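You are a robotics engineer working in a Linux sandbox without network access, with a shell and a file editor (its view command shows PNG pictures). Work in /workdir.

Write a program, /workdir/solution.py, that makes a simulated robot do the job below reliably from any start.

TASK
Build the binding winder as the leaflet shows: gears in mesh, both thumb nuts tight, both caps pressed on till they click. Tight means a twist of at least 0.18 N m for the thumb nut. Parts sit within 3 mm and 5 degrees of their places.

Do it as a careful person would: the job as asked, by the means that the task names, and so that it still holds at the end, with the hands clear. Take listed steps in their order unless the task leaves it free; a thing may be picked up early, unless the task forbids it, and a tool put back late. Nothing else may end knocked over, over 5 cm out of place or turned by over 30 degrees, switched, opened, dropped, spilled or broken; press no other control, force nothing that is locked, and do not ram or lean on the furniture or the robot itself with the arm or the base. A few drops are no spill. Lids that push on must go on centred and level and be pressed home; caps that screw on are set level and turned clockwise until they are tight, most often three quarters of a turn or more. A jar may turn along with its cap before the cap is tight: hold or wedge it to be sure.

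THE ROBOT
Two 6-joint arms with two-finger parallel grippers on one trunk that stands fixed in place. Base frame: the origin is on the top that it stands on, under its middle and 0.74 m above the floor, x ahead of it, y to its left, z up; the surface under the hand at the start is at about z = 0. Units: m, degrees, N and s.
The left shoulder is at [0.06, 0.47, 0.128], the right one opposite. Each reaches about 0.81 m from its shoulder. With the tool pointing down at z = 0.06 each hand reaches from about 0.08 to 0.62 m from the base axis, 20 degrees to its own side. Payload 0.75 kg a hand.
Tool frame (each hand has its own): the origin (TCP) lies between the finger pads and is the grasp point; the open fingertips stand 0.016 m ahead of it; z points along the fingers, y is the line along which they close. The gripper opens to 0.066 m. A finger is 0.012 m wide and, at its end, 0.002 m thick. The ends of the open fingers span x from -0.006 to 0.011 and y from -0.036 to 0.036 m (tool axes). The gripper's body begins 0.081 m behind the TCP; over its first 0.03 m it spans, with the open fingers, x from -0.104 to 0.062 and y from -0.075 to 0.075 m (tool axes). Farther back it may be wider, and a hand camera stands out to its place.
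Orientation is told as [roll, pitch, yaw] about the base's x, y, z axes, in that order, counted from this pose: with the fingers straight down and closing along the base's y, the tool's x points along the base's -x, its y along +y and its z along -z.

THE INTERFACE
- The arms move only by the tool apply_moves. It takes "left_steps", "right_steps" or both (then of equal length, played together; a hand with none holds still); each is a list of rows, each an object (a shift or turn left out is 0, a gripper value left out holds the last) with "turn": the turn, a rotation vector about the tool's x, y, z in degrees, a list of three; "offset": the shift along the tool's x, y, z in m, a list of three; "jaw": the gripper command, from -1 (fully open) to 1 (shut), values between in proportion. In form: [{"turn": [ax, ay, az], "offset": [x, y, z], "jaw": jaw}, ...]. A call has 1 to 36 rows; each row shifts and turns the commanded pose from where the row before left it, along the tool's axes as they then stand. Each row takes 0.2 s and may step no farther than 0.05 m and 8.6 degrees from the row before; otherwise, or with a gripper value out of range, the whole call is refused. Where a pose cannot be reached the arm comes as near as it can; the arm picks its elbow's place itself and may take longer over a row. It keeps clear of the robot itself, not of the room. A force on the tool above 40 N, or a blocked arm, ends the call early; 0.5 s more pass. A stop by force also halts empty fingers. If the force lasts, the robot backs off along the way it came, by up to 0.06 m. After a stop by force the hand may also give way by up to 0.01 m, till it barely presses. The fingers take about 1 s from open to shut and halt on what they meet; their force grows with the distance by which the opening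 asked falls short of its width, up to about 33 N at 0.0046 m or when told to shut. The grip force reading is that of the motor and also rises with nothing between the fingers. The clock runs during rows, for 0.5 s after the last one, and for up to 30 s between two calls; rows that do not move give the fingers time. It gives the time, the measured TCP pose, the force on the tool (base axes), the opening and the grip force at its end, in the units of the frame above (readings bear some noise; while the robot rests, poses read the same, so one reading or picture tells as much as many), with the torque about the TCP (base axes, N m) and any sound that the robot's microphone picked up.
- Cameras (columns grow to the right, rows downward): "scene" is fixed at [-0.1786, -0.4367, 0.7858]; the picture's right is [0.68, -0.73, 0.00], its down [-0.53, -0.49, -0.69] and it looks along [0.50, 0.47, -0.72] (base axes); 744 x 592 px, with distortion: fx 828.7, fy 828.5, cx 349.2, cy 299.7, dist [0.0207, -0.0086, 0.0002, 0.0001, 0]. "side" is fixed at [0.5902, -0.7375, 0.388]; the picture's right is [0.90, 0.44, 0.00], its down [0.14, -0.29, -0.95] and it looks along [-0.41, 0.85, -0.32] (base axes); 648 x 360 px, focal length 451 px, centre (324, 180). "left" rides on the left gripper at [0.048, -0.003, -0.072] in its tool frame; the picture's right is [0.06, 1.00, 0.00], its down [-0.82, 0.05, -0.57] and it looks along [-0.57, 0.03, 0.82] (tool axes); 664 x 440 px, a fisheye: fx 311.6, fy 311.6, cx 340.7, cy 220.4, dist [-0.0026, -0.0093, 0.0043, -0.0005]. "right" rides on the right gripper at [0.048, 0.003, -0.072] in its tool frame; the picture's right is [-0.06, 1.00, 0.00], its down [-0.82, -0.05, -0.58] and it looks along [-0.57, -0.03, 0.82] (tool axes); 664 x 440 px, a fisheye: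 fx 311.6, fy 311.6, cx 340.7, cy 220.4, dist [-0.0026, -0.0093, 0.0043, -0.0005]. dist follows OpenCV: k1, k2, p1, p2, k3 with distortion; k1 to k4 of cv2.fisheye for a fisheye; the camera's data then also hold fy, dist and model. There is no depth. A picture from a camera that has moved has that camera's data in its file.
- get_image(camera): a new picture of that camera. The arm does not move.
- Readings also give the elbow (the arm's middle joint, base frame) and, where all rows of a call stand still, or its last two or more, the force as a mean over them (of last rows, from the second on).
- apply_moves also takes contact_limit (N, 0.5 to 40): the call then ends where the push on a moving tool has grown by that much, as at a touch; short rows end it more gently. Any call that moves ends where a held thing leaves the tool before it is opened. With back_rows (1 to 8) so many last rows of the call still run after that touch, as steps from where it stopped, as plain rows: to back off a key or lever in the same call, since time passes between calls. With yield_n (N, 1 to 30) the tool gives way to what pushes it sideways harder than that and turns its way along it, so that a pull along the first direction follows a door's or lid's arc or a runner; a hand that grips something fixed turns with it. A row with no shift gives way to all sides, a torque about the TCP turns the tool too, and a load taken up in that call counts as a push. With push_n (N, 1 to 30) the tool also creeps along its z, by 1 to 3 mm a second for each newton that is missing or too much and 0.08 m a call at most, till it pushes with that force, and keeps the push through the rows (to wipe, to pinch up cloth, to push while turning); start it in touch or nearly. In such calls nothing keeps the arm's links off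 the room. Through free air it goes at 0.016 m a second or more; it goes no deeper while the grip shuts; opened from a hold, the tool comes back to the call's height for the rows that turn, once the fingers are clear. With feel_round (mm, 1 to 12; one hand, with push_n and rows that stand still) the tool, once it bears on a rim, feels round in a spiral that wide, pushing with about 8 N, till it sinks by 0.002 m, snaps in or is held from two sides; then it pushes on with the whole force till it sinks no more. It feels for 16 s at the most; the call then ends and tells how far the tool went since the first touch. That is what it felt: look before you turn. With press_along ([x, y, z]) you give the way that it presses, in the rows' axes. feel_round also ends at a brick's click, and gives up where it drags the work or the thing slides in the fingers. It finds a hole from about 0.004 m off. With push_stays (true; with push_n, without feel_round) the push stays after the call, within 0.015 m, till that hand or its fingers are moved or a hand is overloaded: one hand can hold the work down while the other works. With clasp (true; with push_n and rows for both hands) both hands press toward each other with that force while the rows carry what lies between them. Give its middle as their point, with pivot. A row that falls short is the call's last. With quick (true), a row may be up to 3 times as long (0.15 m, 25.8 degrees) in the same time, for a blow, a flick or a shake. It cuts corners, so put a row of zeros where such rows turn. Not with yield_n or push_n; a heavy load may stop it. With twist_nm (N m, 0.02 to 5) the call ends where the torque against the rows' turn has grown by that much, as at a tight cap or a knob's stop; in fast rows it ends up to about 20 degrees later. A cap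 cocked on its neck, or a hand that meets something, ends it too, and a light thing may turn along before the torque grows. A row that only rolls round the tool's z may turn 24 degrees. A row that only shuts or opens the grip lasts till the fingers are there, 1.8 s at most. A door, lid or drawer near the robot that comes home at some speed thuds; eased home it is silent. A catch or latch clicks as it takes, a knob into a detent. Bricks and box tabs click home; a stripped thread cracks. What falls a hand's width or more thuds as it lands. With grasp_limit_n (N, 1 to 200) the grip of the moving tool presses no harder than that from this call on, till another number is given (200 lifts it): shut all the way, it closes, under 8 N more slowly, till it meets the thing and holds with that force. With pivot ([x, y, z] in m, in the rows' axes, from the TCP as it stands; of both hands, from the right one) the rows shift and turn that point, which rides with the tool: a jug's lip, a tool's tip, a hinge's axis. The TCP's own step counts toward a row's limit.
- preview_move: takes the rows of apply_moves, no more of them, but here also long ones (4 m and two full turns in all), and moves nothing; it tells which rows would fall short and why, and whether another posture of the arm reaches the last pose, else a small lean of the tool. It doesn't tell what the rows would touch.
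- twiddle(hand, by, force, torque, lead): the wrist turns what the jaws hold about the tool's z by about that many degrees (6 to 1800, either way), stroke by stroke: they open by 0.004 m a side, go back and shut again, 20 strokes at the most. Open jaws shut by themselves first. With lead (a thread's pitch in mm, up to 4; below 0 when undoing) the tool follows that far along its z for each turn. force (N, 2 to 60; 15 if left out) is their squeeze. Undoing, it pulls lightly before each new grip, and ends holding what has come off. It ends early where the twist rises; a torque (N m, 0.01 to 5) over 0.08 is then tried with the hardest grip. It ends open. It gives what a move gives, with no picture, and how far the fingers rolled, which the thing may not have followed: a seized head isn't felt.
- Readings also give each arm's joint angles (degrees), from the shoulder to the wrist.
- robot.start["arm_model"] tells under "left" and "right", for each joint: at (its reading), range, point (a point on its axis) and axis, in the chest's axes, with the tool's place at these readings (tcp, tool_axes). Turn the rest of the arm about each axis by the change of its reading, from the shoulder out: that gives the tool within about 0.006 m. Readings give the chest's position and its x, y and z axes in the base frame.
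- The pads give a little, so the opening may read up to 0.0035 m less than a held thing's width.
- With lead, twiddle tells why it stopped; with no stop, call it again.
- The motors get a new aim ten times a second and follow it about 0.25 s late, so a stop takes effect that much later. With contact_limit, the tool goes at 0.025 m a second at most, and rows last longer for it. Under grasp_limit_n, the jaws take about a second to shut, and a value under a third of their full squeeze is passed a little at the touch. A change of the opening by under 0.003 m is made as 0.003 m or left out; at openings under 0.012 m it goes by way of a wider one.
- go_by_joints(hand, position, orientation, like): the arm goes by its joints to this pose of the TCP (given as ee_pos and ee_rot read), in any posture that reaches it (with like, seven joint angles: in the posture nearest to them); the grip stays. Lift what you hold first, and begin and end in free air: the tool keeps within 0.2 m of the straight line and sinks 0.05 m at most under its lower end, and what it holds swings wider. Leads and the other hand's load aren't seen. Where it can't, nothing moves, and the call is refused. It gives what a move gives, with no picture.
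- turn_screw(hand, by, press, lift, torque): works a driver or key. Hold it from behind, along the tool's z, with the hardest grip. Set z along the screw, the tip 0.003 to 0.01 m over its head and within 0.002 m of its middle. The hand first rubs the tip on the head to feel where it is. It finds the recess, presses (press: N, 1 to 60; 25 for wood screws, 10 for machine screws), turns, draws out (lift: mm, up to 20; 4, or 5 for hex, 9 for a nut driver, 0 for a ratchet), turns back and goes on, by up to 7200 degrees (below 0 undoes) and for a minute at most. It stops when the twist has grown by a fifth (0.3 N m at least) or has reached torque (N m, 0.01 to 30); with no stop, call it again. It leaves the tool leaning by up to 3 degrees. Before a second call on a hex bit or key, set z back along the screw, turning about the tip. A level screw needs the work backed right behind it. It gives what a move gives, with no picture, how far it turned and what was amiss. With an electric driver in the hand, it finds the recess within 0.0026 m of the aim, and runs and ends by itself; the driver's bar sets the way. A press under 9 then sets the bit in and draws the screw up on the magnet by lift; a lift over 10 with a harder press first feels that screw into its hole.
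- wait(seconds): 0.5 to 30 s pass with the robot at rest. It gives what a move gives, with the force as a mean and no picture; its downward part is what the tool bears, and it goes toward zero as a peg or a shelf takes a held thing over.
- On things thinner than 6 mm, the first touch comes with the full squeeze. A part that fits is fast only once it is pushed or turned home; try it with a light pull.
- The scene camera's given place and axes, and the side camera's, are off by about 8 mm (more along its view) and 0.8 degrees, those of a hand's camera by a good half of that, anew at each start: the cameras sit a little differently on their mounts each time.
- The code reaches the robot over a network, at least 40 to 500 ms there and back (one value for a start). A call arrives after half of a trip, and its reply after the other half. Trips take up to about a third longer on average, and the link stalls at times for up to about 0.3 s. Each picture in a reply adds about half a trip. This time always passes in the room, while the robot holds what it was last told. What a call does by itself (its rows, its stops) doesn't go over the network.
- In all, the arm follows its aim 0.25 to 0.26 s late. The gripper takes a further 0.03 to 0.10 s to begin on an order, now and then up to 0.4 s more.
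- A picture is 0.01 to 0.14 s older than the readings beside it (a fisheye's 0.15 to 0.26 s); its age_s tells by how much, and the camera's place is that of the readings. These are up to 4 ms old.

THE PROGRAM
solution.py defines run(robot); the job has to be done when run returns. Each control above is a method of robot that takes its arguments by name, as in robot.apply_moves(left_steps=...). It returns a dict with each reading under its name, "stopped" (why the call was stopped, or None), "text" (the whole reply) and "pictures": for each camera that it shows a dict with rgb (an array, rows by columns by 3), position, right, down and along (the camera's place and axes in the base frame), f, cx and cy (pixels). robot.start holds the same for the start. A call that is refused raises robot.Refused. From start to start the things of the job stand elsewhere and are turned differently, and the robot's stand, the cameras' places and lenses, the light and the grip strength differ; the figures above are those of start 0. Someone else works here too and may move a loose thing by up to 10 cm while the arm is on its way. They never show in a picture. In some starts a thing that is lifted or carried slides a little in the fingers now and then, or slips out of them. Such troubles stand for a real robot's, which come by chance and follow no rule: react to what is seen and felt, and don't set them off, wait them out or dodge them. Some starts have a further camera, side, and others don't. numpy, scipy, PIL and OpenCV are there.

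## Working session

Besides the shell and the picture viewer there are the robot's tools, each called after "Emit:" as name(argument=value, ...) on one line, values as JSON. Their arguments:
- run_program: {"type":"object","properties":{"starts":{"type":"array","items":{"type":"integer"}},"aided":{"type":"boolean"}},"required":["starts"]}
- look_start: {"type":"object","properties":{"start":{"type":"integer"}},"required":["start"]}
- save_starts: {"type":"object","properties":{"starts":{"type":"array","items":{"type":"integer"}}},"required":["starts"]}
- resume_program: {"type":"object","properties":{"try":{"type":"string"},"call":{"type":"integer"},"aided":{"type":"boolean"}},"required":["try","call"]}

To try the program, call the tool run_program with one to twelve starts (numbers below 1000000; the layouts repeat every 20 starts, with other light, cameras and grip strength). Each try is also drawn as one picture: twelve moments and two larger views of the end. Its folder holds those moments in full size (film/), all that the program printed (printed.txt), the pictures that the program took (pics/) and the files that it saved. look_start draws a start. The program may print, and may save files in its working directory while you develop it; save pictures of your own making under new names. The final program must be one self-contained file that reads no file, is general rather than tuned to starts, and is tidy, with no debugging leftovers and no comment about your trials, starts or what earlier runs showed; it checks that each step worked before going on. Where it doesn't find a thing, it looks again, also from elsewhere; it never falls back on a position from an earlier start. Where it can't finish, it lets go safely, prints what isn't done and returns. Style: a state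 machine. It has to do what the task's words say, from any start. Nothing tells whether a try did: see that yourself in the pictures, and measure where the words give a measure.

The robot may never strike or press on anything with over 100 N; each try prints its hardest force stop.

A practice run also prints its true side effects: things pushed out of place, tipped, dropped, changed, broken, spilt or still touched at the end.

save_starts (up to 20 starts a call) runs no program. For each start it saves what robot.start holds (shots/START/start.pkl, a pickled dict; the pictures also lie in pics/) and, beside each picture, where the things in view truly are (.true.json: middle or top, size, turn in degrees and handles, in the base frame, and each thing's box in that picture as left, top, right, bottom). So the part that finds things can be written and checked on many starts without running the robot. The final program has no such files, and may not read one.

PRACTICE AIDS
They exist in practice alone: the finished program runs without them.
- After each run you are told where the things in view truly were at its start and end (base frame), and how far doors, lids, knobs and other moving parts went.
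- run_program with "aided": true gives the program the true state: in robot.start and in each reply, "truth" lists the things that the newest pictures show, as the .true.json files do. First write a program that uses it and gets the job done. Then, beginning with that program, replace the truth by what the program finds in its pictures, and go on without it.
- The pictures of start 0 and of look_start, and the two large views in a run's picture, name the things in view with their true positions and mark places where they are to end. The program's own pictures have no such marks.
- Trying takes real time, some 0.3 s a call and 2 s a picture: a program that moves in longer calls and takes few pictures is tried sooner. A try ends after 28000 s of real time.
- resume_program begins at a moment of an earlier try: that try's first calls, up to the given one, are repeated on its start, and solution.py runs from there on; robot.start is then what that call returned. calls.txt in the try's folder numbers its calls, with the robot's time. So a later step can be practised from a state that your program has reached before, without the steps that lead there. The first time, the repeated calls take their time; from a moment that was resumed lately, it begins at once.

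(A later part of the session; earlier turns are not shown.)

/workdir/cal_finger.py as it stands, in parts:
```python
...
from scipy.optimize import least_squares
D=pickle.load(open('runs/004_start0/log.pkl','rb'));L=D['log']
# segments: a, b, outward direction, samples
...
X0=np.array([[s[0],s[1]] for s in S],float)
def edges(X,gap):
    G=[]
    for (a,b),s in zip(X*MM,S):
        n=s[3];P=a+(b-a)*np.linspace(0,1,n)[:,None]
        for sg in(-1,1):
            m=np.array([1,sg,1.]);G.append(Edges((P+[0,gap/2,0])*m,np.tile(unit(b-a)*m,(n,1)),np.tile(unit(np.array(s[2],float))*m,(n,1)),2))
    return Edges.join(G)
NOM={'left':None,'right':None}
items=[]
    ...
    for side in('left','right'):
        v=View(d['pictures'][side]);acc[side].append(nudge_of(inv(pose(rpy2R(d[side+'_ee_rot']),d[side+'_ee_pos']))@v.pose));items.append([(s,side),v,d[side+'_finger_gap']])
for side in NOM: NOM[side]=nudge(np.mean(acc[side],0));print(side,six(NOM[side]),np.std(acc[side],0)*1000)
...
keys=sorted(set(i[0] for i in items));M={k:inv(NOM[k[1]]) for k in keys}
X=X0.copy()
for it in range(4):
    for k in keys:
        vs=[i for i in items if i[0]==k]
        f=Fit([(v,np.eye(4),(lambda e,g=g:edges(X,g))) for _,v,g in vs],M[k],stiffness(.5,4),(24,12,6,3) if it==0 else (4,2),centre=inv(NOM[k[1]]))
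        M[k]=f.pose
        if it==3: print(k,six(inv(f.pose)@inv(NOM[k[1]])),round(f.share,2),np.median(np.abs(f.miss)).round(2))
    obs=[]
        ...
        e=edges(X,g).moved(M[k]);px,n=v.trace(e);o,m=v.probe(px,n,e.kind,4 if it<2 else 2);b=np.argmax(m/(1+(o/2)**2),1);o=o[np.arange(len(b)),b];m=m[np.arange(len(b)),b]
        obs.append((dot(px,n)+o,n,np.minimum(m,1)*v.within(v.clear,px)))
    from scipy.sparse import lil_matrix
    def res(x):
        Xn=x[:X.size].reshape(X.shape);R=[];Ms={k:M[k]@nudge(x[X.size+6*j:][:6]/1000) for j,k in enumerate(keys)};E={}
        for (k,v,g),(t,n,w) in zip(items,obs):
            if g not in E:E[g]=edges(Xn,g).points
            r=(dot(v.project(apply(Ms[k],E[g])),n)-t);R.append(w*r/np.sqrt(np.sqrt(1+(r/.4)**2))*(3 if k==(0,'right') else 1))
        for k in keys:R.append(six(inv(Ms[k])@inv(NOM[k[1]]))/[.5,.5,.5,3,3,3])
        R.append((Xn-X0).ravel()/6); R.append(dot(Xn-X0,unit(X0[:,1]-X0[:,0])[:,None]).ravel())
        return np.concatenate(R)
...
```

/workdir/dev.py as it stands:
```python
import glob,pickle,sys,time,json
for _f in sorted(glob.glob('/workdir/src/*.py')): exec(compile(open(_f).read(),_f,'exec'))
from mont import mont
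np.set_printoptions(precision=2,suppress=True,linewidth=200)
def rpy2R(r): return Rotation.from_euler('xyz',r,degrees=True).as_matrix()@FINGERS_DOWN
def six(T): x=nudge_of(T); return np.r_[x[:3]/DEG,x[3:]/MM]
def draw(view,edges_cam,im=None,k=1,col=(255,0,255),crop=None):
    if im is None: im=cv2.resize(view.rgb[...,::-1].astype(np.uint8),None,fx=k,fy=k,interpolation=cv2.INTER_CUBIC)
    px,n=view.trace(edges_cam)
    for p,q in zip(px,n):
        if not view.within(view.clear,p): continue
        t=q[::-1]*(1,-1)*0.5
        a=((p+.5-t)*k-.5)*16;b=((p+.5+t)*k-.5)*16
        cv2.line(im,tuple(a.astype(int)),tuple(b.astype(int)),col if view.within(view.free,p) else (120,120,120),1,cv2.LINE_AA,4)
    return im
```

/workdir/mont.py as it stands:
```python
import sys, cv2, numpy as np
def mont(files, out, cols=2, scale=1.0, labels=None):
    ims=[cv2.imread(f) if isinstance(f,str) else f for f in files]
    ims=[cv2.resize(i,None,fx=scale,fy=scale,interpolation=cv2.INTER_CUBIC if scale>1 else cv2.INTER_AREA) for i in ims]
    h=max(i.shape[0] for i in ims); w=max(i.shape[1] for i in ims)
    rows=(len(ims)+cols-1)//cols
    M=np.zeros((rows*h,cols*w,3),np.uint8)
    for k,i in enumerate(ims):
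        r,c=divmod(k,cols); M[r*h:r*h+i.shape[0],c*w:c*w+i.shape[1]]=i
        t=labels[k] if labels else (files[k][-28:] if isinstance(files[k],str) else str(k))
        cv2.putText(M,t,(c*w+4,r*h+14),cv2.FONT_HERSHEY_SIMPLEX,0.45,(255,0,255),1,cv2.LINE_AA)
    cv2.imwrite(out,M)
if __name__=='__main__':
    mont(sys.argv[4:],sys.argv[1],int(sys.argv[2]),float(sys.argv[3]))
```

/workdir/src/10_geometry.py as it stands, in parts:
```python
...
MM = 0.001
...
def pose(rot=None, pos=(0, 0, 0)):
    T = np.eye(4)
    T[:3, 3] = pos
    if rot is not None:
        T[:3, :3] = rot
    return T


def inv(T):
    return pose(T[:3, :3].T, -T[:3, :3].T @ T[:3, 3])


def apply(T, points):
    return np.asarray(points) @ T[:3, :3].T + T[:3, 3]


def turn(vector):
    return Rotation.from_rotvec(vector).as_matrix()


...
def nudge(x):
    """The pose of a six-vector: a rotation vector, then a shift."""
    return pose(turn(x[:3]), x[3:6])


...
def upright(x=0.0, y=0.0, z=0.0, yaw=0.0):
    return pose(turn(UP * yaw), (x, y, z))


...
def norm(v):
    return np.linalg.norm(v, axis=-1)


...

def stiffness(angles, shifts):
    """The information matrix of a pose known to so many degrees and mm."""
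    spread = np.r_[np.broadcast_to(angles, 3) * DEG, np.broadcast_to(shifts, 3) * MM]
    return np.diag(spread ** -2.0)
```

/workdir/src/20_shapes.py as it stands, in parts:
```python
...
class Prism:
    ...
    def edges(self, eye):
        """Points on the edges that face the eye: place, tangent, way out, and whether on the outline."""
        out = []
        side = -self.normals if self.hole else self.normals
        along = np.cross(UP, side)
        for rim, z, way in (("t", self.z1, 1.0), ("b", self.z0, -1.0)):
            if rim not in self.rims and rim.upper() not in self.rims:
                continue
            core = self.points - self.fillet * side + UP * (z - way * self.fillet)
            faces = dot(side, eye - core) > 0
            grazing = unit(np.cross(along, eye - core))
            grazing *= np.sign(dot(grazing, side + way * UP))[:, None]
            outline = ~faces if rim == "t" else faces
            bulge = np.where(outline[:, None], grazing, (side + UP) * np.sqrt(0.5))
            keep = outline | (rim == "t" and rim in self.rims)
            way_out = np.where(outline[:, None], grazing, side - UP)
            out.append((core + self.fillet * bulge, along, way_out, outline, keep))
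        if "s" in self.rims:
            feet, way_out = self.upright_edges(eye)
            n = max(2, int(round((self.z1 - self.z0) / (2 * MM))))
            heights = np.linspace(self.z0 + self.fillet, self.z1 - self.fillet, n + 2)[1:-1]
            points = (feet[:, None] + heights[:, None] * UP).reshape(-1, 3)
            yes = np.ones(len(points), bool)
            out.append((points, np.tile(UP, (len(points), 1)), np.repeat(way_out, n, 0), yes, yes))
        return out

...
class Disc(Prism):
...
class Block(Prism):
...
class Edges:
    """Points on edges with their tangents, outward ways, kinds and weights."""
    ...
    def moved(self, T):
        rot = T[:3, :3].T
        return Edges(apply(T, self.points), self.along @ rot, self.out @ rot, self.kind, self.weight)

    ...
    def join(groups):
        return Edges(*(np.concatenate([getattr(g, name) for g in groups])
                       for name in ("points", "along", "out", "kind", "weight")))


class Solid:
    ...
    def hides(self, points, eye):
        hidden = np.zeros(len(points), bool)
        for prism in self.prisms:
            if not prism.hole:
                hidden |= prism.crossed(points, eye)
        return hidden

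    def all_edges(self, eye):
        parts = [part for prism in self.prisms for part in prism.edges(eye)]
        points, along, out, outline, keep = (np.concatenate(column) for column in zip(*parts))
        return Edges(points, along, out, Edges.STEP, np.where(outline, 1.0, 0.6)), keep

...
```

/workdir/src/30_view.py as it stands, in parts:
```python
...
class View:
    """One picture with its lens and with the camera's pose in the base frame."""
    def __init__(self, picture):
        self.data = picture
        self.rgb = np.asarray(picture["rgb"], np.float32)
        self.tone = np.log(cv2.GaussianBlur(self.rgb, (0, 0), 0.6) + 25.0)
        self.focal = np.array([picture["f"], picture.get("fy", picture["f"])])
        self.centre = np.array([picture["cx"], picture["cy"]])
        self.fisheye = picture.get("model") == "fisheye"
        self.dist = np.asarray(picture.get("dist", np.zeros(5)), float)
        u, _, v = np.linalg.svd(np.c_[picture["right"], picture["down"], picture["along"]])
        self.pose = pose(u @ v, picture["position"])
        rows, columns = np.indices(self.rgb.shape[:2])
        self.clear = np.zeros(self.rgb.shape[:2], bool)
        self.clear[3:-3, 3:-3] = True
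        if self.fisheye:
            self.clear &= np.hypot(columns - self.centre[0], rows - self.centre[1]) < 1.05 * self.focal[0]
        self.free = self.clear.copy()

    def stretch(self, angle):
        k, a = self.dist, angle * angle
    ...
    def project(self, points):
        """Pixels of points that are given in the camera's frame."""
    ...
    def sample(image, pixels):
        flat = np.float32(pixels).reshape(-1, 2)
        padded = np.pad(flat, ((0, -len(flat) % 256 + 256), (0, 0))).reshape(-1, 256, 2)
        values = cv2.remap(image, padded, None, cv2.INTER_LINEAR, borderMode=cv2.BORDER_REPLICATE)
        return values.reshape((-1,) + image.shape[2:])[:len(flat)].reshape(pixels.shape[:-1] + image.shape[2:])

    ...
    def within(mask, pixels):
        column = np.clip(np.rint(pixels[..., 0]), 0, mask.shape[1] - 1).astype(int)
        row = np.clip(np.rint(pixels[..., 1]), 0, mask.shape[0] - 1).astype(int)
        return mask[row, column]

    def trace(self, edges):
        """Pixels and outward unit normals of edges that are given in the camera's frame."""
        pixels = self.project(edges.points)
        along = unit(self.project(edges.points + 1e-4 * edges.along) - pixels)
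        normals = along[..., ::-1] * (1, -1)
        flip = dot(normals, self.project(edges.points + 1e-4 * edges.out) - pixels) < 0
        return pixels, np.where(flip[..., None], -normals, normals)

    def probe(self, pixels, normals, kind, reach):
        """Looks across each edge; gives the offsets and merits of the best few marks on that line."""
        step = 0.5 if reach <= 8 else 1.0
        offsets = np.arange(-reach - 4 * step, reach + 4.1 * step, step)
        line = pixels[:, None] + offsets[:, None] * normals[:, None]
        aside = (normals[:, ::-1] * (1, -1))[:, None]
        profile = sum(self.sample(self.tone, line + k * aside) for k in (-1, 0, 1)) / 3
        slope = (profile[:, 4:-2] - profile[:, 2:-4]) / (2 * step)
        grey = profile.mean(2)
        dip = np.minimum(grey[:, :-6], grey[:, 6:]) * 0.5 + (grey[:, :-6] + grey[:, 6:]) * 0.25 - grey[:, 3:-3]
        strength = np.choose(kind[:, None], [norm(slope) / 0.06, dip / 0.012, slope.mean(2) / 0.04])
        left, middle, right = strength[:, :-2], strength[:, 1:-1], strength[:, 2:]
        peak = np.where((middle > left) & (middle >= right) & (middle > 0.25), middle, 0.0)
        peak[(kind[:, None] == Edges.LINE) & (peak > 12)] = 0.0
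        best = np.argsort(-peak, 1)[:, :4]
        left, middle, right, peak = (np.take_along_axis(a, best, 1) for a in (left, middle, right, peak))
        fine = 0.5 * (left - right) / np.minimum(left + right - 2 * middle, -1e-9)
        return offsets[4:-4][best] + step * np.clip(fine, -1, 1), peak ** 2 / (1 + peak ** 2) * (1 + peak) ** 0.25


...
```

View /workdir/view/a.png

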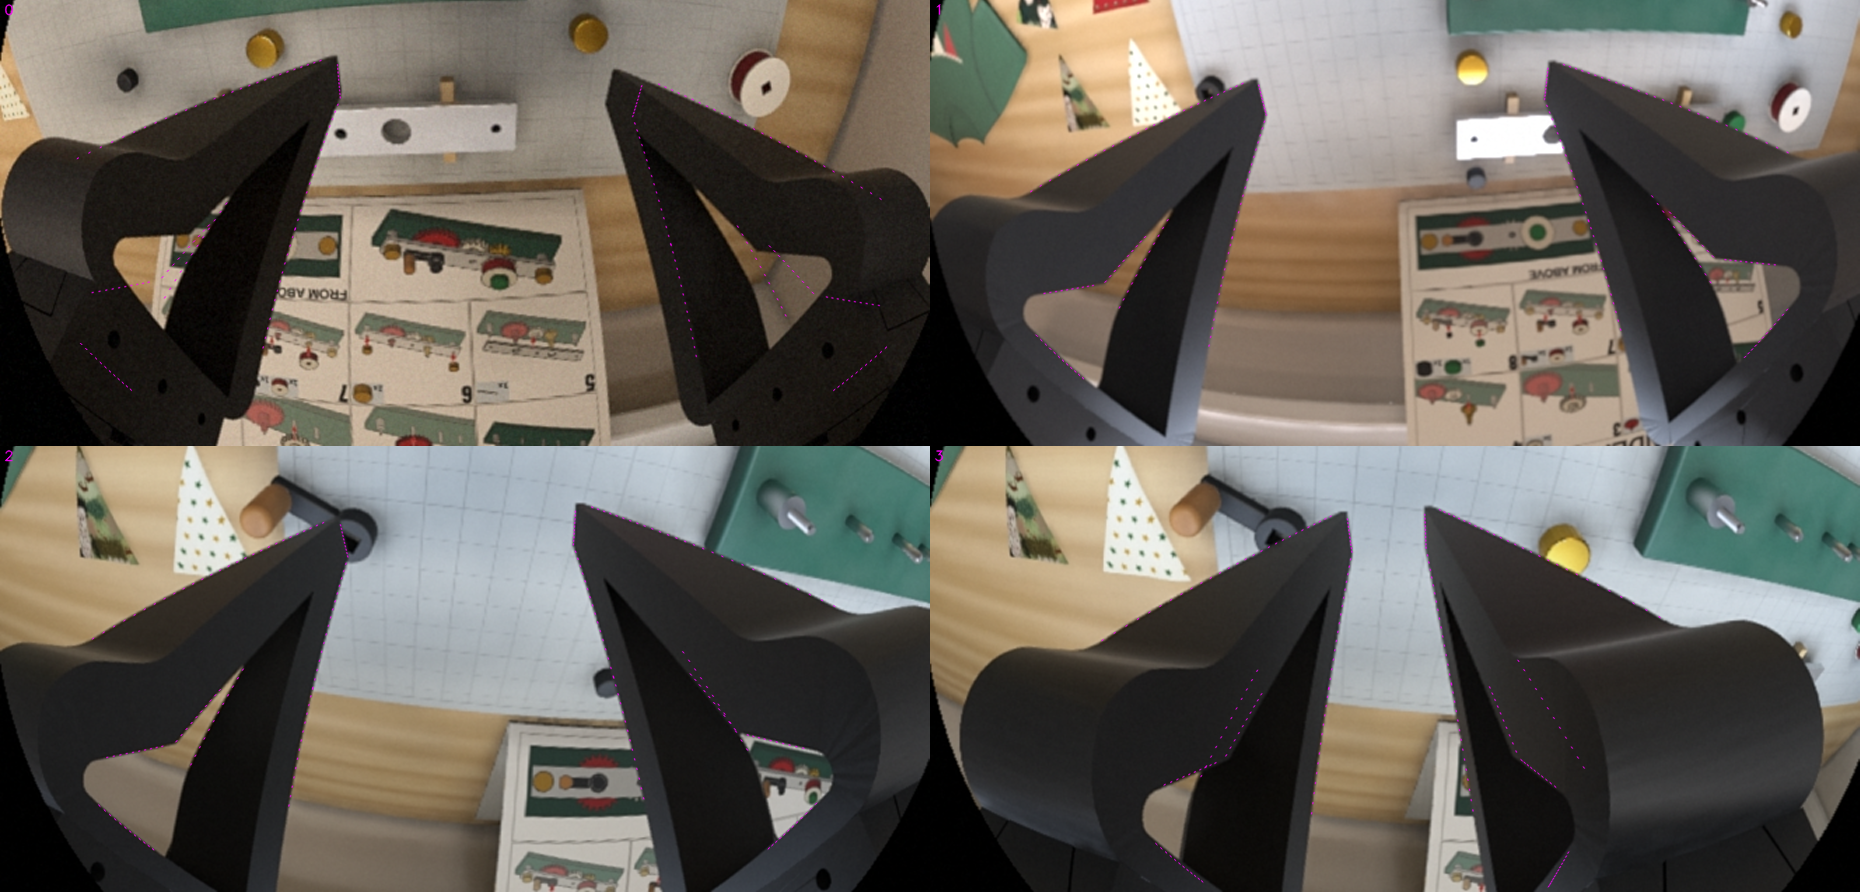

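```bash
cd /workdir; python3 - <<'E'
s=open('src/30_view.py').read()
s=s.replace('''    def probe(self''','''    def slopes(self, blur):
        """The colours' slopes along columns and rows, scaled so that a step gives its height."""
        if blur not in self.cache:
            smooth = cv2.GaussianBlur(self.tone, (0, 0), blur) * (0.3 * blur)
            self.cache[blur] = [cv2.Sobel(smooth, -1, 1, 0), cv2.Sobel(smooth, -1, 0, 1)]
        return self.cache[blur]

    def match(self, edges, shifts, blur):
        """Scores edges, given in the camera's frame, at each of many small shifts."""
        normals = self.trace(edges)[1]
        pixels = self.project(edges.points + shifts[:, None])
        across, down = (self.sample(slope, pixels) for slope in self.slopes(blur))
        step = across * normals[:, :1] + down * normals[:, 1:]
        askew = norm(across * normals[:, 1:] - down * normals[:, :1])
        height = np.where(edges.kind == Edges.DARK, step.mean(2) * 1.7, norm(step)) - askew
        seen = self.within(self.free, pixels) * edges.weight
        return (np.tanh(height / 0.4) * seen).sum(1) / (seen.sum(1) + 0.15 * len(edges) + 1e-9)

    def probe(self''')
s=s.replace("self.free = self.clear.copy()\n","self.free = self.clear.copy()\n        self.cache = {}\n")
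open('src/30_view.py','w').write(s)
s=open('src/10_geometry.py').read()
s=s.replace('''def stiffness(''','''def lattice(*axes):
    return np.array(list(itertools.product(*axes)), float)


def stiffness(''')
open('src/10_geometry.py','w').write(s)
s=open('cal_finger.py').read()
s=s.replace("X=X0.copy()\n","""X=pickle.load(open('finger.pkl','rb'))[0]
g_=np.arange(-10,10.1,1.25)*MM;SH=lattice(g_,g_,g_)
for k in keys:
    _,v,g=[i for i in items if i[0]==k][0]
    sc=v.match(edges(X,g)[::2].moved(M[k]),SH,3);M[k]=pose(None,SH[np.argmax(sc)])@M[k]
""").replace("(24,12,6,3)","(8,4,2)").replace("if it==3: print(k,six(inv(f.pose)@inv(NOM[k[1]])),round(f.share,2),np.median(np.abs(f.miss)).round(2))","if it==3: OUT.append(np.r_[six(inv(f.pose)@inv(NOM[k[1]])),f.share,np.median(np.abs(f.miss))])").replace("for it in range(4):","OUT=[]\nfor it in range(4):")
s+="OUT=np.array(OUT);print(OUT.mean(0),OUT.std(0),OUT.min(0),OUT.max(0),OUT[:2],sep='\\n')\n"
open('cal_finger.py','w').write(s)
E
time python3 cal_finger.py
```

```text
left [-28.09 -26.48  83.61  47.41  -2.78 -71.57] [0.93 1.1  1.01 0.54 0.3  0.18]
right [-26.87 -28.56  90.2   47.52   2.98 -71.59] [0.98 0.87 0.93 0.38 0.39 0.14]
[[ -3.18   0.64   9.31 -13.33   3.4  -18.45]
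 [-13.26   3.38 -18.4  -21.14   5.54 -39.91]
 [  8.97   0.05  15.22   1.13  -0.02  15.05]
 [  9.89   4.92   8.71  19.5   25.76 -39.24]
 [  8.62   6.62 -38.11  11.46   6.69 -48.5 ]
 [ 15.19   7.14 -49.07  21.08   7.47 -55.32]
 [ 16.97   7.76 -56.37   5.97   7.81 -56.31]
 [ -5.13  15.72 -21.29 -11.64  23.01 -38.75]]
[-0.05  0.01 -0.02  0.08 -0.51 -0.2   0.89  0.2 ]
[0.32 0.25 0.23 3.41 2.86 4.78 0.03 0.04]
[ -0.63  -0.53  -0.61  -8.39  -5.31 -12.65   0.81   0.13]
[0.64 0.56 0.36 6.68 4.54 8.58 0.94 0.3 ]
[[-0.14  0.42  0.16  0.24 -3.09  3.45  0.91  0.18]
 [-0.48  0.15 -0.31 -0.89  3.89  5.48  0.81  0.22]]
real	1m0.544s
user	1m5.256s
sys	0m1.738s
```

```bash
cd /workdir; python3 - <<'E'
s=open('cal_finger.py').read()
s=s.replace("X=pickle.load(open('finger.pkl','rb'))[0]\n","""X=np.array([[-1.5,.2,13.8,-10.5,2.6,-11],[-11.5,2.9,-13.5,-20,5.2,-37],[8.,0,15.2,.5,0,15.1],[9.2,3,13,18.5,23.5,-34],[8.7,5.6,-33,10.7,6.6,-43.3],[12.6,6.6,-45.5,18.3,7.2,-51.6],[16,7.8,-56.4,6,7.8,-56.3],[-3.5,13.4,-17.5,-9.8,21.3,-34.8]]).reshape(-1,2,3);X0=X.copy()
""").replace("g_=np.arange(-10,10.1,1.25)*MM;SH=lattice(g_,g_,g_)","g_=np.arange(-10,10.1,1.25)*MM;SH=lattice(g_,g_,np.arange(-18,18.1,2)*MM)").replace("*(3 if k==(0,'right') else 1)","*(2 if k==(0,'right') else 1)")
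s=s.replace("np.minimum(m,1)*v.within(v.clear,px)))","np.minimum(m,1)*v.within(v.clear,px)*(np.repeat([0,0,0,0,1,1,1,1],[2*q[3] for q in S])*(g<.045)==0)))")
s+="""
seg=np.repeat(np.arange(8),[2*q[3] for q in S]);H=[]
for k,v,g in items[:40]:
    e=edges(X,g).moved(M[k]);px,n=v.trace(e);o,m=v.probe(px,n,e.kind,2);H.append((np.abs(o[:,0])<.7)&(m[:,0]>.2))
H=np.mean(H,0);print([H[seg==j].mean().round(2) for j in range(8)])
"""
open('cal_finger.py','w').write(s)
E
time python3 cal_finger.py
```

```text
left [-28.09 -26.48  83.61  47.41  -2.78 -71.57] [0.93 1.1  1.01 0.54 0.3  0.18]
right [-26.87 -28.56  90.2   47.52   2.98 -71.59] [0.98 0.87 0.93 0.38 0.39 0.14]
[[ -1.65   0.2   13.86 -10.77   2.71 -10.89]
 [-11.68   2.95 -13.44 -20.19   5.27 -36.94]
 [  7.99   0.1   15.51   0.5   -0.    15.31]
 [  9.06   3.07  13.    18.41  23.65 -33.98]
 [  7.9    5.82 -33.12   9.82   6.97 -43.42]
 [ 12.19   7.04 -45.81  17.92   7.7  -51.87]
 [ 16.     7.76 -56.16   6.01   7.88 -56.07]
 [ -3.7   13.89 -17.21  -9.84  21.18 -34.84]]
[-0.05 -0.   -0.02  0.03 -0.51 -0.01  0.97  0.18]
[0.33 0.27 0.23 3.41 2.87 4.8  0.03 0.04]
[ -0.61  -0.55  -0.61  -8.45  -5.33 -12.53   0.86   0.1 ]
[0.69 0.58 0.39 6.62 4.56 8.89 1.   0.26]
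[[-0.15  0.37  0.14  0.17 -3.1   3.64  0.99  0.16]
 [-0.49  0.14 -0.29 -0.94  3.9   5.67  0.86  0.18]]
[np.float64(0.96), np.float64(0.94), np.float64(0.98), np.float64(0.97), np.float64(0.91), np.float64(0.98), np.float64(0.88), np.float64(0.92)]
real	0m57.132s
user	1m1.665s
sys	0m1.605s
```

```bash
cd /workdir; cat > world0.py <<'E'
from dev import *
FX,FM,NOM=pickle.load(open('finger.pkl','rb'))
def mask_fingers(v,toolT,gap):
    m=np.zeros(v.clear.shape,np.uint8)
    for sg in(-1,1):
        P=np.array([[-32,6,-60],[-21,4,-37],[-3.2,-1,16.5],[9.5,-1,16.5],[10,2.5,16],[21,25,-36],[28,26,-44],[31,30,-49],[31,120,-49],[0,120,-75],[-32,60,-75]])*MM
        P=(P+[0,gap/2,0])*[1,sg,1]
        Q=np.concatenate([np.linspace(a,b,8) for a,b in zip(P,np.roll(P,-1,0))])
        cv2.fillPoly(m,[np.int32(v.project(apply(toolT,Q)))],1)
    v.free=v.clear&(cv2.dilate(m,np.ones((5,5),np.uint8))==0)
def grid_edges():
    G=[]
    xs=np.arange(-140,141,20);ys=np.arange(-360,361,20)
    mid=lambda a,lim:np.array([c+o for c in np.r_[a[0]-20,a] for o in(6,14) if abs(c+o)<lim])
    P=lattice(xs,mid(ys,366),[0])*MM;G.append(Edges(P,np.tile([0,1.,0],(len(P),1)),np.tile([1.,0,0],(len(P),1)),1,.5))
    P=lattice(mid(xs,146),ys,[0])*MM;G.append(Edges(P,np.tile([1.,0,0],(len(P),1)),np.tile([0,1.,0],(len(P),1)),1,.5))
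    return Edges.join(G)
GRID=grid_edges()
BOARD=Solid(Block(320,760,-12,0,counts=(40,90),rims='t'))
def base_solid(top=18,fil=1.5,L=290,W=90,**k): return Solid(Block(W,L,0,top,fillet=fil,rims='Tb',counts=(25,70)))
E
cat > cal_world.py <<'E'
from world0 import *
D=pickle.load(open('runs/004_start0/log.pkl','rb'));L=D['log']
BT=upright(.35,.05,.012);BA=upright(.305,.05,.012);PL=upright(.445,.05,.024)
BASE=base_solid();PLATE=Solid(Block(40,280,0,8,rims='T',counts=(10,40)))
def src(grid):
    def f(eye):
        G=[BOARD.edges(eye-BT[:3,3]).moved(BT),BASE.edges(eye-BA[:3,3]).moved(BA),PLATE.edges(eye-PL[:3,3]).moved(PL)]
        if grid:
            g=GRID.moved(BT);G.append(g[norm(g.points-eye)<.33])
        e=Edges.join(G)
        return e[~BASE.hides(e.points-BA[:3,3],eye-BA[:3,3])&~PLATE.hides(e.points-PL[:3,3],eye-PL[:3,3])]
    return f
out=[];ims=[];corr={'left':np.eye(4),'right':np.eye(4)}
for i,l in enumerate(L):
    s=l['side'];v=View(l['pic']);M=FM[(0,s)];mask_fingers(v,M,l['read'][s+'_finger_gap'])
    Tr=v.pose@inv(NOM[s]) # tool as read
    best=None
    a=np.arange(-6,6.1,1.5)*DEG
    C0=Tr@corr[s]@inv(M);e=src(0)(C0[:3,3]);e=e[v.within(v.free,v.project(apply(inv(C0),e.points)))][::2]
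    H=[]
    for r in lattice(a,a,a[::2]):
        C=Tr@corr[s]@pose(None,[0,0,-.15])@pose(turn(r))@pose(None,[0,0,.15])@inv(M);H.append((v.match(e.moved(inv(C)),np.zeros((1,3)),4)[0],C))
    H.sort(key=lambda h:-h[0])
    for _,C in H[:4]+[(0,C0)]:
        f=Fit([(v,np.eye(4),src(0))],inv(C),stiffness(3,20),(16,8,4))
        f=Fit([(v,np.eye(4),src(1))],f.pose,stiffness(3,20),(6,3,2))
        if best is None or f.hits.sum()>best.hits.sum():best=f
    f=best;C=inv(f.pose);v.pose=C;E=inv(Tr)@C@M
    if f.share>.4:corr[s]=E
    print(i,s[0],six(E),'n',f.count,'grid %.2f edge %.2f'%(f.hits[f.kind==1].mean(),f.hits[f.kind==0].mean()),'rms %.2f'%np.std(f.miss[f.hits]))
    out.append(C)
pickle.dump(out,open('cams4.pkl','wb'))
E
time python3 cal_world.py
```

```text
0 l [ 0.67  1.17 -1.24 -0.36  0.78 -2.25] n 651 grid 0.68 edge 0.98 rms 0.40
1 l [ 0.66  1.18 -1.51 -0.6   0.27 -1.54] n 811 grid 0.70 edge 0.77 rms 0.43
2 l [ 0.74  1.11 -1.57  0.47  0.3  -1.84] n 701 grid 0.41 edge 0.88 rms 0.48
3 l [ 0.77  0.94 -1.66  0.08 -0.03 -0.91] n 705 grid 0.72 edge 0.85 rms 0.47
4 l [ 0.38  1.01 -1.69  0.52 -0.09 -1.41] n 716 grid 0.56 edge 0.77 rms 0.37
5 l [ 0.51  1.3  -1.7  -0.12 -0.2  -2.24] n 805 grid 0.52 edge 0.67 rms 0.37
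6 l [-0.76  1.18 -1.61 -0.28 -0.15 -2.09] n 598 grid 0.62 edge 0.91 rms 0.41
7 l [ 1.49  0.04 -1.67 -0.5   0.36 -1.39] n 602 grid 0.68 edge 0.87 rms 0.37
8 l [ 1.14 -0.69 -1.87 -0.86 -0.05 -1.67] n 705 grid 0.56 edge 0.93 rms 0.44
9 l [ 1.02  1.13 -1.11  0.52 -0.51 -2.51] n 795 grid 0.64 edge 0.96 rms 0.46
10 l [ 0.    0.69 -2.04 -0.08  1.21  0.33] n 663 grid 0.64 edge 0.63 rms 0.39
11 l [ 0.89  0.38 -1.55  0.17 -0.   -0.58] n 461 grid 0.78 edge 0.97 rms 0.27
12 l [ 0.79  0.6  -1.21 -0.02  1.15 -0.7 ] n 526 grid 0.85 edge 1.00 rms 0.30
13 l [ 1.19 -0.58 -1.51 -0.26 -0.42 -0.69] n 299 grid 0.74 edge 0.95 rms 0.38
14 l [ 0.84  0.6  -1.99 -0.86 -0.8  -0.45] n 471 grid 0.77 edge 0.97 rms 0.34
15 l [ 0.84  0.83 -1.61 -0.08 -1.57 -1.09] n 584 grid 0.80 edge 0.80 rms 0.34
16 l [ 0.02  0.5  -2.49 -0.91  1.2   0.2 ] n 482 grid 0.53 edge 0.96 rms 0.35
17 l [ 0.7   0.62 -2.07 -0.78 -0.89 -0.24] n 431 grid 0.80 edge 0.91 rms 0.32
18 l [ -0.69  -2.34  -2.54   0.51 -15.53   9.09] n 535 grid 0.10 edge 0.83 rms 0.37
19 l [ 1.02  0.26 -1.8  -0.48 -0.16 -0.26] n 250 grid 0.81 edge 0.96 rms 0.37
20 l [ -0.45   0.55  -3.67  17.04  -9.67 -11.29] n 230 grid 0.12 edge 0.69 rms 0.38
21 l [ 1.19  1.03 -1.56  0.08  0.71 -1.88] n 763 grid 0.55 edge 0.95 rms 0.44
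22 l [ 0.42  1.19 -1.73  0.21  0.01 -2.28] n 485 grid 0.56 edge 0.82 rms 0.37
23 l [ 1.16  0.51 -2.11 -0.84 -1.06 -2.13] n 504 grid 0.33 edge 0.83 rms 0.46
24 l [ 1.03 -0.01 -1.9  -1.94 -1.01 -1.36] n 439 grid 0.37 edge 0.77 rms 0.32
25 l [ 1.    0.68 -1.84 -0.62 -0.93 -1.85] n 535 grid 0.54 edge 0.84 rms 0.36
26 l [ 0.82  1.06 -1.66 -0.02 -0.29 -1.65] n 821 grid 0.72 edge 0.77 rms 0.37
27 l [ 1.45 -0.28 -1.28  1.73  1.58 -0.04] n 524 grid 0.57 edge 0.93 rms 0.37
28 r [ 0.23 -1.66 -4.19 -1.14  2.9  -0.81] n 737 grid 0.70 edge 0.94 rms 0.37
29 r [-0.19 -1.77 -4.72  1.05  3.26 -0.37] n 684 grid 0.55 edge 0.74 rms 0.42
30 r [-0.11 -1.68 -3.79  2.86  3.86 -0.99] n 654 grid 0.23 edge 0.82 rms 0.42
31 r [-0.01 -1.85 -5.09  0.34  2.86  0.06] n 664 grid 0.63 edge 0.76 rms 0.42
32 r [ 1.41 -0.42 -4.83 -3.34  1.05 -0.53] n 722 grid 0.71 edge 0.86 rms 0.42
33 r [ 0.6  -1.62 -4.98 -0.87  3.12  0.83] n 414 grid 0.84 edge 0.94 rms 0.38
34 r [ 1.56 -0.64 -5.07 -2.9   1.99  0.64] n 576 grid 0.75 edge 0.59 rms 0.28
35 r [ 0.86 -2.04 -4.77 -0.1   2.95  0.67] n 238 grid 0.91 edge 1.00 rms 0.37
36 r [ 0.53 -1.38 -5.47 -1.28  5.22 -0.27] n 266 grid 0.88 edge 1.00 rms 0.30
37 r [ 1.36 -1.41 -5.   -1.51  1.36  0.08] n 288 grid 0.85 edge 0.89 rms 0.29
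38 r [ 1.7   0.34 -5.09 -1.95 -0.25  0.31] n 534 grid 0.80 edge 0.89 rms 0.24
39 r [-0.11 -1.4  -5.51 -1.43  5.15 -1.41] n 300 grid 0.70 edge 0.74 rms 0.28
40 r [ 1.36 -1.87 -4.44 -1.42 -0.77  1.72] n 284 grid 0.93 edge 0.94 rms 0.29
41 r [ 0.26 -1.65 -4.89 -1.48  3.41 -0.3 ] n 673 grid 0.67 edge 0.72 rms 0.34
42 r [ 1.16 -1.31 -4.48 -1.45  1.24  1.43] n 397 grid 0.77 edge 0.85 rms 0.36
43 r [ 1.27 -0.56 -5.11 -3.51  0.44 -0.58] n 808 grid 0.70 edge 0.74 rms 0.38
44 r [-1.53 -1.13 -4.86  1.25  5.99 -2.6 ] n 527 grid 0.67 edge 0.88 rms 0.39
45 r [ 0.73 -1.7  -4.85 -1.94  1.82  0.27] n 721 grid 0.80 edge 0.85 rms 0.41
46 r [ 0.44 -1.71 -4.81 -1.87  0.89  0.27] n 674 grid 0.78 edge 0.87 rms 0.41
47 r [ 0.13 -1.83 -4.83 -1.73  0.12  0.62] n 630 grid 0.76 edge 0.87 rms 0.39
48 r [ 0.12 -1.85 -4.84 -1.59  0.19  0.58] n 590 grid 0.72 edge 0.86 rms 0.38
49 r [ 0.34 -2.63 -4.82  0.34  0.58  0.42] n 556 grid 0.70 edge 0.85 rms 0.40
real	0m14.038s
user	0m14.059s
sys	0m0.176s
```

```bash
cd /workdir; cat > ba.py <<'E'
from world0 import *
from scipy.optimize import least_squares
def fit_dims(build,P,free,views,poses,pose_free,reaches=(6,4,2,2),sig=3.0,extra_hide=None):
    """views: list of (view, pose index). poses: list of object poses (world). pose_free: 6-mask"""
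    P=dict(P);poses=[p.copy() for p in poses];pf=np.array(pose_free,bool)
    for reach in reaches:
        S=build(P);obs=[]
        for v,k in views:
            rel=inv(v.pose)@poses[k];eye=inv(rel)[:3,3];e,keep=S.all_edges(eye);keep=keep&~S.hides(e.points,eye)
            px,n=v.trace(e.moved(rel));keep&=v.within(v.free,px)
            if extra_hide: keep&=~extra_hide(v,apply(poses[k],e.points))
            idx=np.where(keep)[0];o,m=v.probe(px[idx],n[idx],e.kind[idx],reach)
            if len(idx)==0: continue
            b=np.argmax(m/(1+(o/(.6*reach))**2),1);a=np.arange(len(b))
            obs.append((v,k,idx,n[idx],dot(px[idx],n[idx])+o[a,b],np.sqrt(np.minimum(m[a,b],1)*e.weight[idx])))
        def unpack(x):
            Q=dict(P);Q.update({n:P[n]+x[i] for i,n in enumerate(free)});Ts=[]
            for j,T in enumerate(poses):
                d=np.zeros(6);d[pf]=x[len(free)+pf.sum()*j:][:pf.sum()];Ts.append(T@nudge(d*np.r_[[DEG]*3,[MM]*3]))
            return Q,Ts
        sc=max(.5,reach/4)
        def res(x):
            Q,Ts=unpack(x);S=build(Q);R=[]
            for v,k,idx,n,t,w in obs:
                rel=inv(v.pose)@Ts[k];e,_=S.all_edges(inv(rel)[:3,3]);r=dot(v.project(apply(rel,e.points[idx])),n)-t
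                R.append(w*np.sign(r)*sc*np.sqrt(np.log1p((r/sc)**2)))
            R.append(x/sig);return np.concatenate(R)
        r=least_squares(res,np.zeros(len(free)+pf.sum()*len(poses)),max_nfev=6,diff_step=None)
        P,poses=unpack(r.x)
    sd=np.sqrt(np.diag(np.linalg.inv(r.jac.T@r.jac)))*.5
    print(' '.join(f'{n}={P[n]:.2f}({sd[i]:.2f})' for i,n in enumerate(free)),'| rms %.2f n %d'%(r.fun.std(),len(r.fun)))
    return P,poses
def show(S,T,v,size=300,margin=1.15):
    rel=inv(v.pose)@T;e=S.edges(inv(rel)[:3,3]).moved(rel);px=v.project(e.points);px=px[v.within(v.clear,px)]
    if len(px)<5: return np.zeros((size,size,3),np.uint8)
    c=(px.min(0)+px.max(0))/2;h=int(max(np.ptp(px,axis=0))*margin/2)+4;k=max(1,int(np.ceil(size/(2*h))))
    im=cv2.copyMakeBorder(draw(v,e,k=k,col=(255,255,0)),400*k,400*k,400*k,400*k,0);x,y=((c+400)*k).astype(int)
    return cv2.resize(im[y-h*k:y+h*k,x-h*k:x+h*k],(size,size),interpolation=cv2.INTER_AREA)
def b_base(p):
    return Solid(Block(p['W'],p['L'],0,p['top'],fillet=p['fil'],rims='Tb',counts=(25,70)),
      *[Disc(p['pd'],p['top'],p['pz'],at=(0,y),count=32,rims='tb') for y in(-p['py'],p['py'])],
      *[Disc(p['sd'],p['pz'],p['sz'],at=(0,y),count=16,fillet=p['sf'],rims='Tb') for y in(-p['py'],p['py'])],
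      *[Disc(p['ad'],p['top'],p[z],at=(0,p[y]),count=16,fillet=p['af'],rims='Tb') for y,z in(('y1','z1'),('y2','z2'),('y3','z3'))])
def b_plate(p):
    return Solid(Block(p['W'],p['L'],0,p['t'],rims='tb',counts=(10,60),fillet=p['fil']),*[Disc(p[d],0,p['t'],at=(0,y),hole=True,count=n) for d,y,n in(('sd',-p['py'],16),('sd',p['py'],16),('hd',p['y1'],36),('md',p['y2'],16),('hd',p['y3'],36))])
E
sed -i 's/n = max(2, int(round((self.z1 - self.z0) \/ (2 \* MM))))/n = 6/' src/20_shapes.py
cat > cal_base.py <<'E'
from ba import *
D=pickle.load(open('runs/004_start0/log.pkl','rb'));L=D['log'];C=pickle.load(open('cams4.pkl','rb'))
V=[]
for l,c in zip(L,C):
    v=View(l['pic']);mask_fingers(v,FM[(0,l['side'])],l['read'][l['side']+'_finger_gap']);v.pose=c;V.append(v)
BT=upright(.35,.05,.012);BA=upright(.305,.05,.012);PL=upright(.445,.05,.024)
PB=dict(W=90,L=290,top=17,fil=1.5,pd=20,pz=40,py=124,sd=6,sz=58,sf=.8,ad=8,af=.8,y1=-51,y2=9,y3=51,z1=38,z2=44,z3=38)
PP=dict(W=40,L=280,t=8,fil=0.1,sd=7,py=124,hd=22,md=9,y1=-51,y2=9,y3=51)
def src(grid,S=True):
    def f(eye):
        G=[BOARD.edges(eye-BT[:3,3]).moved(BT)]
        if S:G+=[BASE.edges(eye-BA[:3,3]).moved(BA),PLATE.edges(eye-PL[:3,3]).moved(PL)]
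        if grid:
            g=GRID.moved(BT);G.append(g[norm(g.points-eye)<.33])
        e=Edges.join(G)
        return e[~BASE.hides(e.points-BA[:3,3],eye-BA[:3,3])&~PLATE.hides(e.points-PL[:3,3],eye-PL[:3,3])]
    return f
for it in range(3):
    BASE=b_base(PB);PLATE=b_plate(PP);good=[]
    for i,v in enumerate(V):
        if i in(18,20):continue
        f=Fit([(v,np.eye(4),src(1,it>0))],inv(v.pose),stiffness(3,20),(6,3,2));v.pose=inv(f.pose);good.append((i,f.hits[f.kind==1].mean(),f.hits[f.kind==0].mean()))
    good=np.array(good);print(good[:,1:].mean(0),good[good[:,1]<.6])
    PB,_=fit_dims(b_base,PB,list(PB),[(V[i],0) for i in(1,2,3,4,5,6,7,8,9,10,21,29,30,31,32)],[BA],[0]*6,reaches=(8,4,2) if it==0 else (3,2))
    PP,_=fit_dims(b_plate,PP,list(PP),[(V[i],0) for i in(1,2,3,4,6,7,8,11,12,13,19,29,35,36)],[PL],[0]*6,reaches=(8,4,2) if it==0 else (3,2))
pickle.dump([v.pose for v in V],open('cams4b.pkl','wb'))
B=b_base(PB);PLs=b_plate(PP)
def both(v):
    im=None
    for S,T in((B,BA),(PLs,PL)):
        rel=inv(v.pose)@T;im=draw(v,S.edges(inv(rel)[:3,3]).moved(rel),im,k=2.5,col=(0,0,255))
    return im
cv2.imwrite('view/a.png',np.vstack([both(V[3])[100:700],both(V[12])[330:700]]))
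E
time python3 cal_base.py
```

```text
[0.75 0.87] [[16.    0.53  0.95]
 [22.    0.57  0.84]
 [23.    0.39  0.82]
 [24.    0.51  0.82]]
W=87.62(0.04) L=286.29(0.08) top=18.06(0.04) fil=0.12(0.09) pd=17.85(0.04) pz=40.10(0.04) py=124.87(0.02) sd=5.05(0.12) sz=57.80(0.08) sf=0.29(0.18) ad=5.79(0.07) af=-1.09(0.20) y1=-51.54(0.05) y2=8.96(0.05) y3=51.43(0.05) z1=39.54(0.13) z2=45.59(0.12) z3=39.62(0.12) | rms 0.39 n 3507
W=39.92(0.06) L=279.93(0.08) t=8.12(0.02) fil=0.06(0.08) sd=6.57(0.07) py=125.07(0.05) hd=21.30(0.05) md=8.26(0.13) y1=-51.67(0.04) y2=8.61(0.08) y3=51.38(0.05) | rms 0.26 n 2337
[0.74 0.89] [[16.    0.53  0.96]
 [22.    0.57  0.89]
 [23.    0.39  0.81]
 [24.    0.51  0.77]]
W=87.67(0.03) L=286.25(0.06) top=18.14(0.04) fil=0.30(0.08) pd=17.97(0.03) pz=40.04(0.04) py=124.96(0.02) sd=5.44(0.11) sz=57.75(0.08) sf=0.67(0.17) ad=5.68(0.07) af=-1.29(0.16) y1=-51.63(0.04) y2=8.93(0.04) y3=51.43(0.05) z1=39.48(0.11) z2=45.56(0.10) z3=39.58(0.10) | rms 0.33 n 3529
W=39.95(0.05) L=279.86(0.08) t=8.11(0.02) fil=0.05(0.07) sd=6.66(0.07) py=125.11(0.05) hd=21.32(0.05) md=8.17(0.13) y1=-51.69(0.04) y2=8.62(0.08) y3=51.45(0.05) | rms 0.24 n 2335
[0.74 0.89] [[16.    0.53  0.79]
 [22.    0.56  0.89]
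 [23.    0.39  0.81]
 [24.    0.51  0.78]]
W=87.70(0.03) L=286.30(0.06) top=18.16(0.04) fil=0.38(0.08) pd=17.99(0.03) pz=40.03(0.03) py=124.98(0.02) sd=5.62(0.10) sz=57.76(0.08) sf=0.86(0.16) ad=5.66(0.07) af=-1.36(0.16) y1=-51.67(0.04) y2=8.92(0.04) y3=51.43(0.05) z1=39.43(0.11) z2=45.52(0.10) z3=39.54(0.10) | rms 0.33 n 3532
W=39.97(0.05) L=279.85(0.08) t=8.10(0.02) fil=0.05(0.07) sd=6.67(0.07) py=125.12(0.05) hd=21.32(0.05) md=8.15(0.13) y1=-51.71(0.04) y2=8.59(0.08) y3=51.45(0.05) | rms 0.24 n 2333
real	0m19.664s
user	0m26.014s
sys	0m0.383s
```

View /workdir/view/a.png

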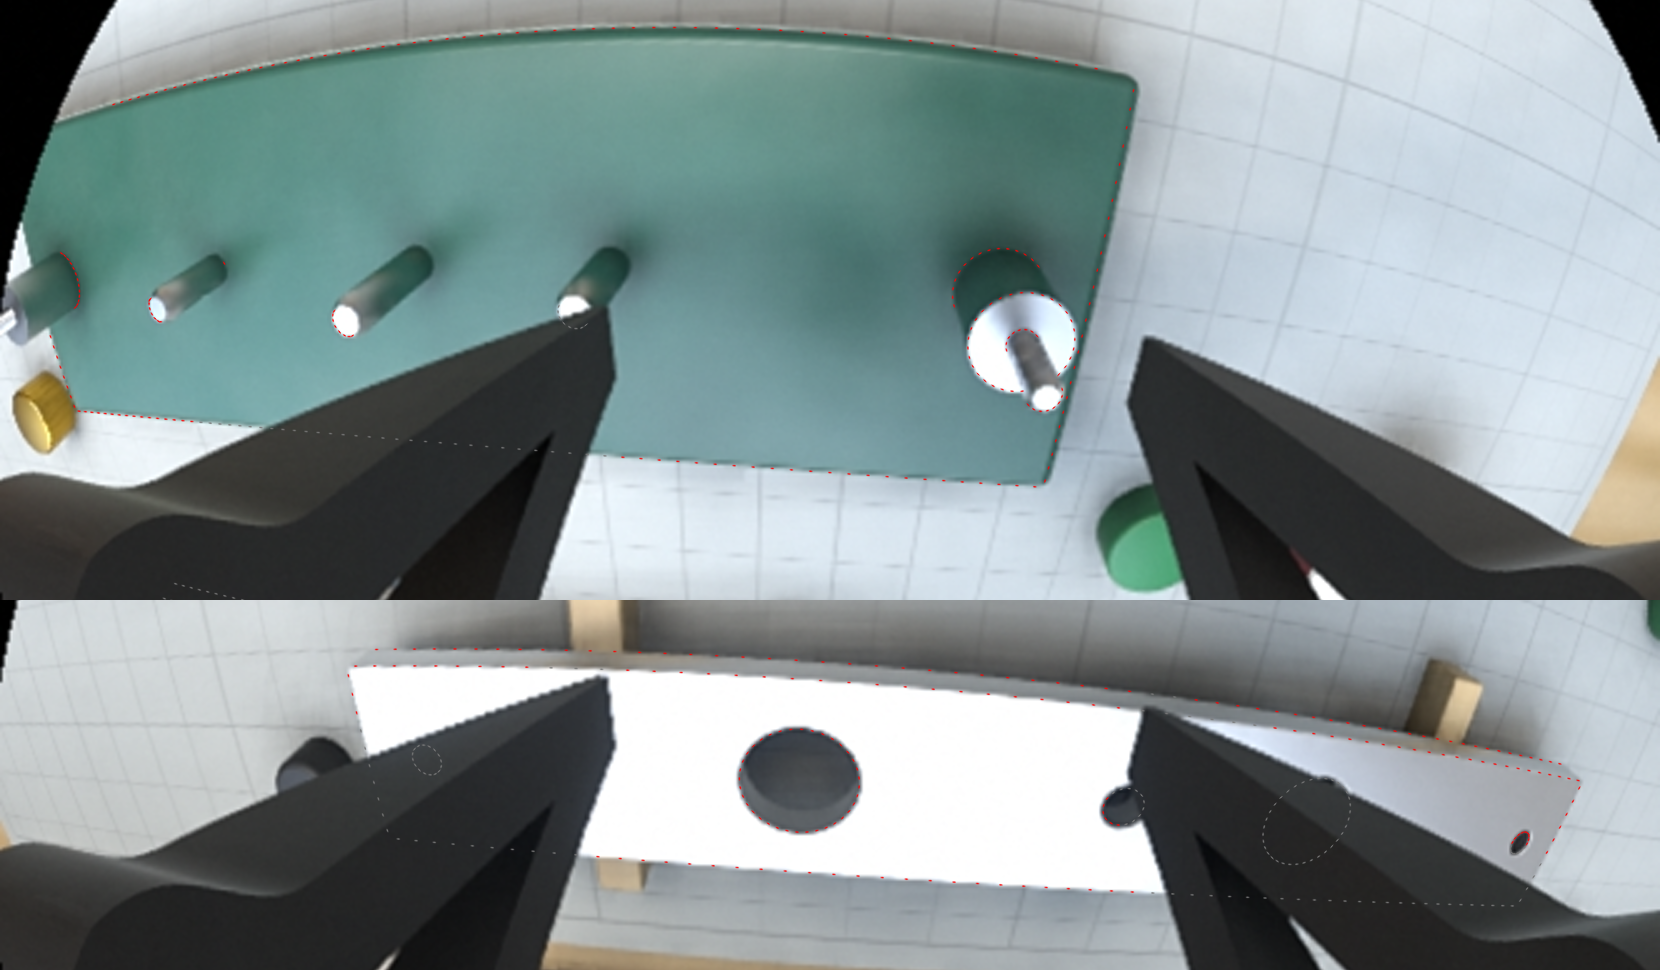

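```bash
cd /workdir; cat > cal_base2.py <<'E'
from ba import *
D=pickle.load(open('runs/004_start0/log.pkl','rb'));L=D['log'];C=pickle.load(open('cams4b.pkl','rb'))
V=[]
for l,c in zip(L,C):
    v=View(l['pic']);mask_fingers(v,FM[(0,l['side'])],l['read'][l['side']+'_finger_gap']);v.pose=c;V.append(v)
BA=upright(.305,.05,.012)
vs=[(V[i],0) for i in(1,2,3,4,5,6,7,8,9,10,17,21,29,30,31,32,33,34)]
def b1(p): return Solid(Block(p['W'],p['L'],0,p['top'],fillet=p['fil'],rims='T',counts=(25,70)))
def b2(p): return Solid(Block(p['W'],p['L'],p['z0'],16,fillet=p['fil'],rims='b',counts=(25,70)))
def b3(p): return Solid(*[Disc(p['pd'],p['top'],p['pz'],at=(0,y),count=32,rims='tbs') for y in(-125,125)],*[Disc(6,40,58,at=(0,y),rims='') for y in(-125,125)])
def b4(p): return Solid(*[Disc(p['ad'],p['top'],30,at=(0,p[y]),count=16,rims='bs') for y in('y1','y2','y3')])
def b5(p): return Solid(*[Disc(p['ad'],p[z]-1,p[z],at=(0,p[y]),count=16,rims='t') for y,z in(('y1','z1'),('y2','z2'),('y3','z3'))],*[Disc(p['sd'],57,p['sz'],at=(0,y),count=16,rims='t') for y in(-p['py'],p['py'])])
for top in(14,16,18):
    fit_dims(b1,dict(W=90,L=290,top=top,fil=2),['W','L','top','fil'],vs,[BA],[0]*6)
fit_dims(b2,dict(W=90,L=290,z0=0,fil=1),['W','L','fil'],vs,[BA],[0]*6)
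fit_dims(b3,dict(pd=18,top=16,pz=40),['pd','top','pz'],vs,[BA],[0]*6,reaches=(4,2,2))
fit_dims(b4,dict(ad=8,top=17,y1=-51.5,y2=9,y3=51.5),['ad','top','y1','y2','y3'],vs,[BA],[0]*6,reaches=(4,2,2))
P=dict(ad=6.5,z1=40,z2=46,z3=40,y1=-51.5,y2=9,y3=51.5,sd=4.5,sz=58,py=125)
fit_dims(b5,P,list(P),vs,[BA],[0]*6,reaches=(2,2))
ims=[V[i].rgb[...,::-1].astype(np.uint8)[y:y+110,x:x+150] for i,x,y in((17,150,40),(10,0,90),(5,70,130),(14,0,40))]
mont(ims,'view/a.png',4,3)
E
time python3 cal_base2.py
```

```text
W=88.49(0.07) L=287.84(0.10) top=17.10(0.12) fil=-0.18(0.24) | rms 0.25 n 1316
W=88.49(0.07) L=287.84(0.10) top=17.10(0.12) fil=-0.19(0.24) | rms 0.25 n 1316
W=88.49(0.07) L=287.84(0.10) top=17.10(0.12) fil=-0.18(0.24) | rms 0.25 n 1316
W=87.59(0.03) L=288.89(0.07) fil=1.28(0.12) | rms 0.35 n 786
pd=17.92(0.03) top=18.23(0.04) pz=40.02(0.03) | rms 0.33 n 1220
ad=7.65(0.03) top=18.27(0.05) y1=-51.70(0.03) y2=8.92(0.03) y3=51.45(0.03) | rms 0.27 n 842
ad=5.90(0.03) z1=40.13(0.05) z2=46.21(0.05) z3=40.19(0.05) y1=-51.66(0.04) y2=8.92(0.03) y3=51.42(0.04) sd=4.10(0.05) sz=58.12(0.04) py=124.93(0.04) | rms 0.29 n 893
real	0m4.149s
user	0m3.998s
sys	0m0.348s
```

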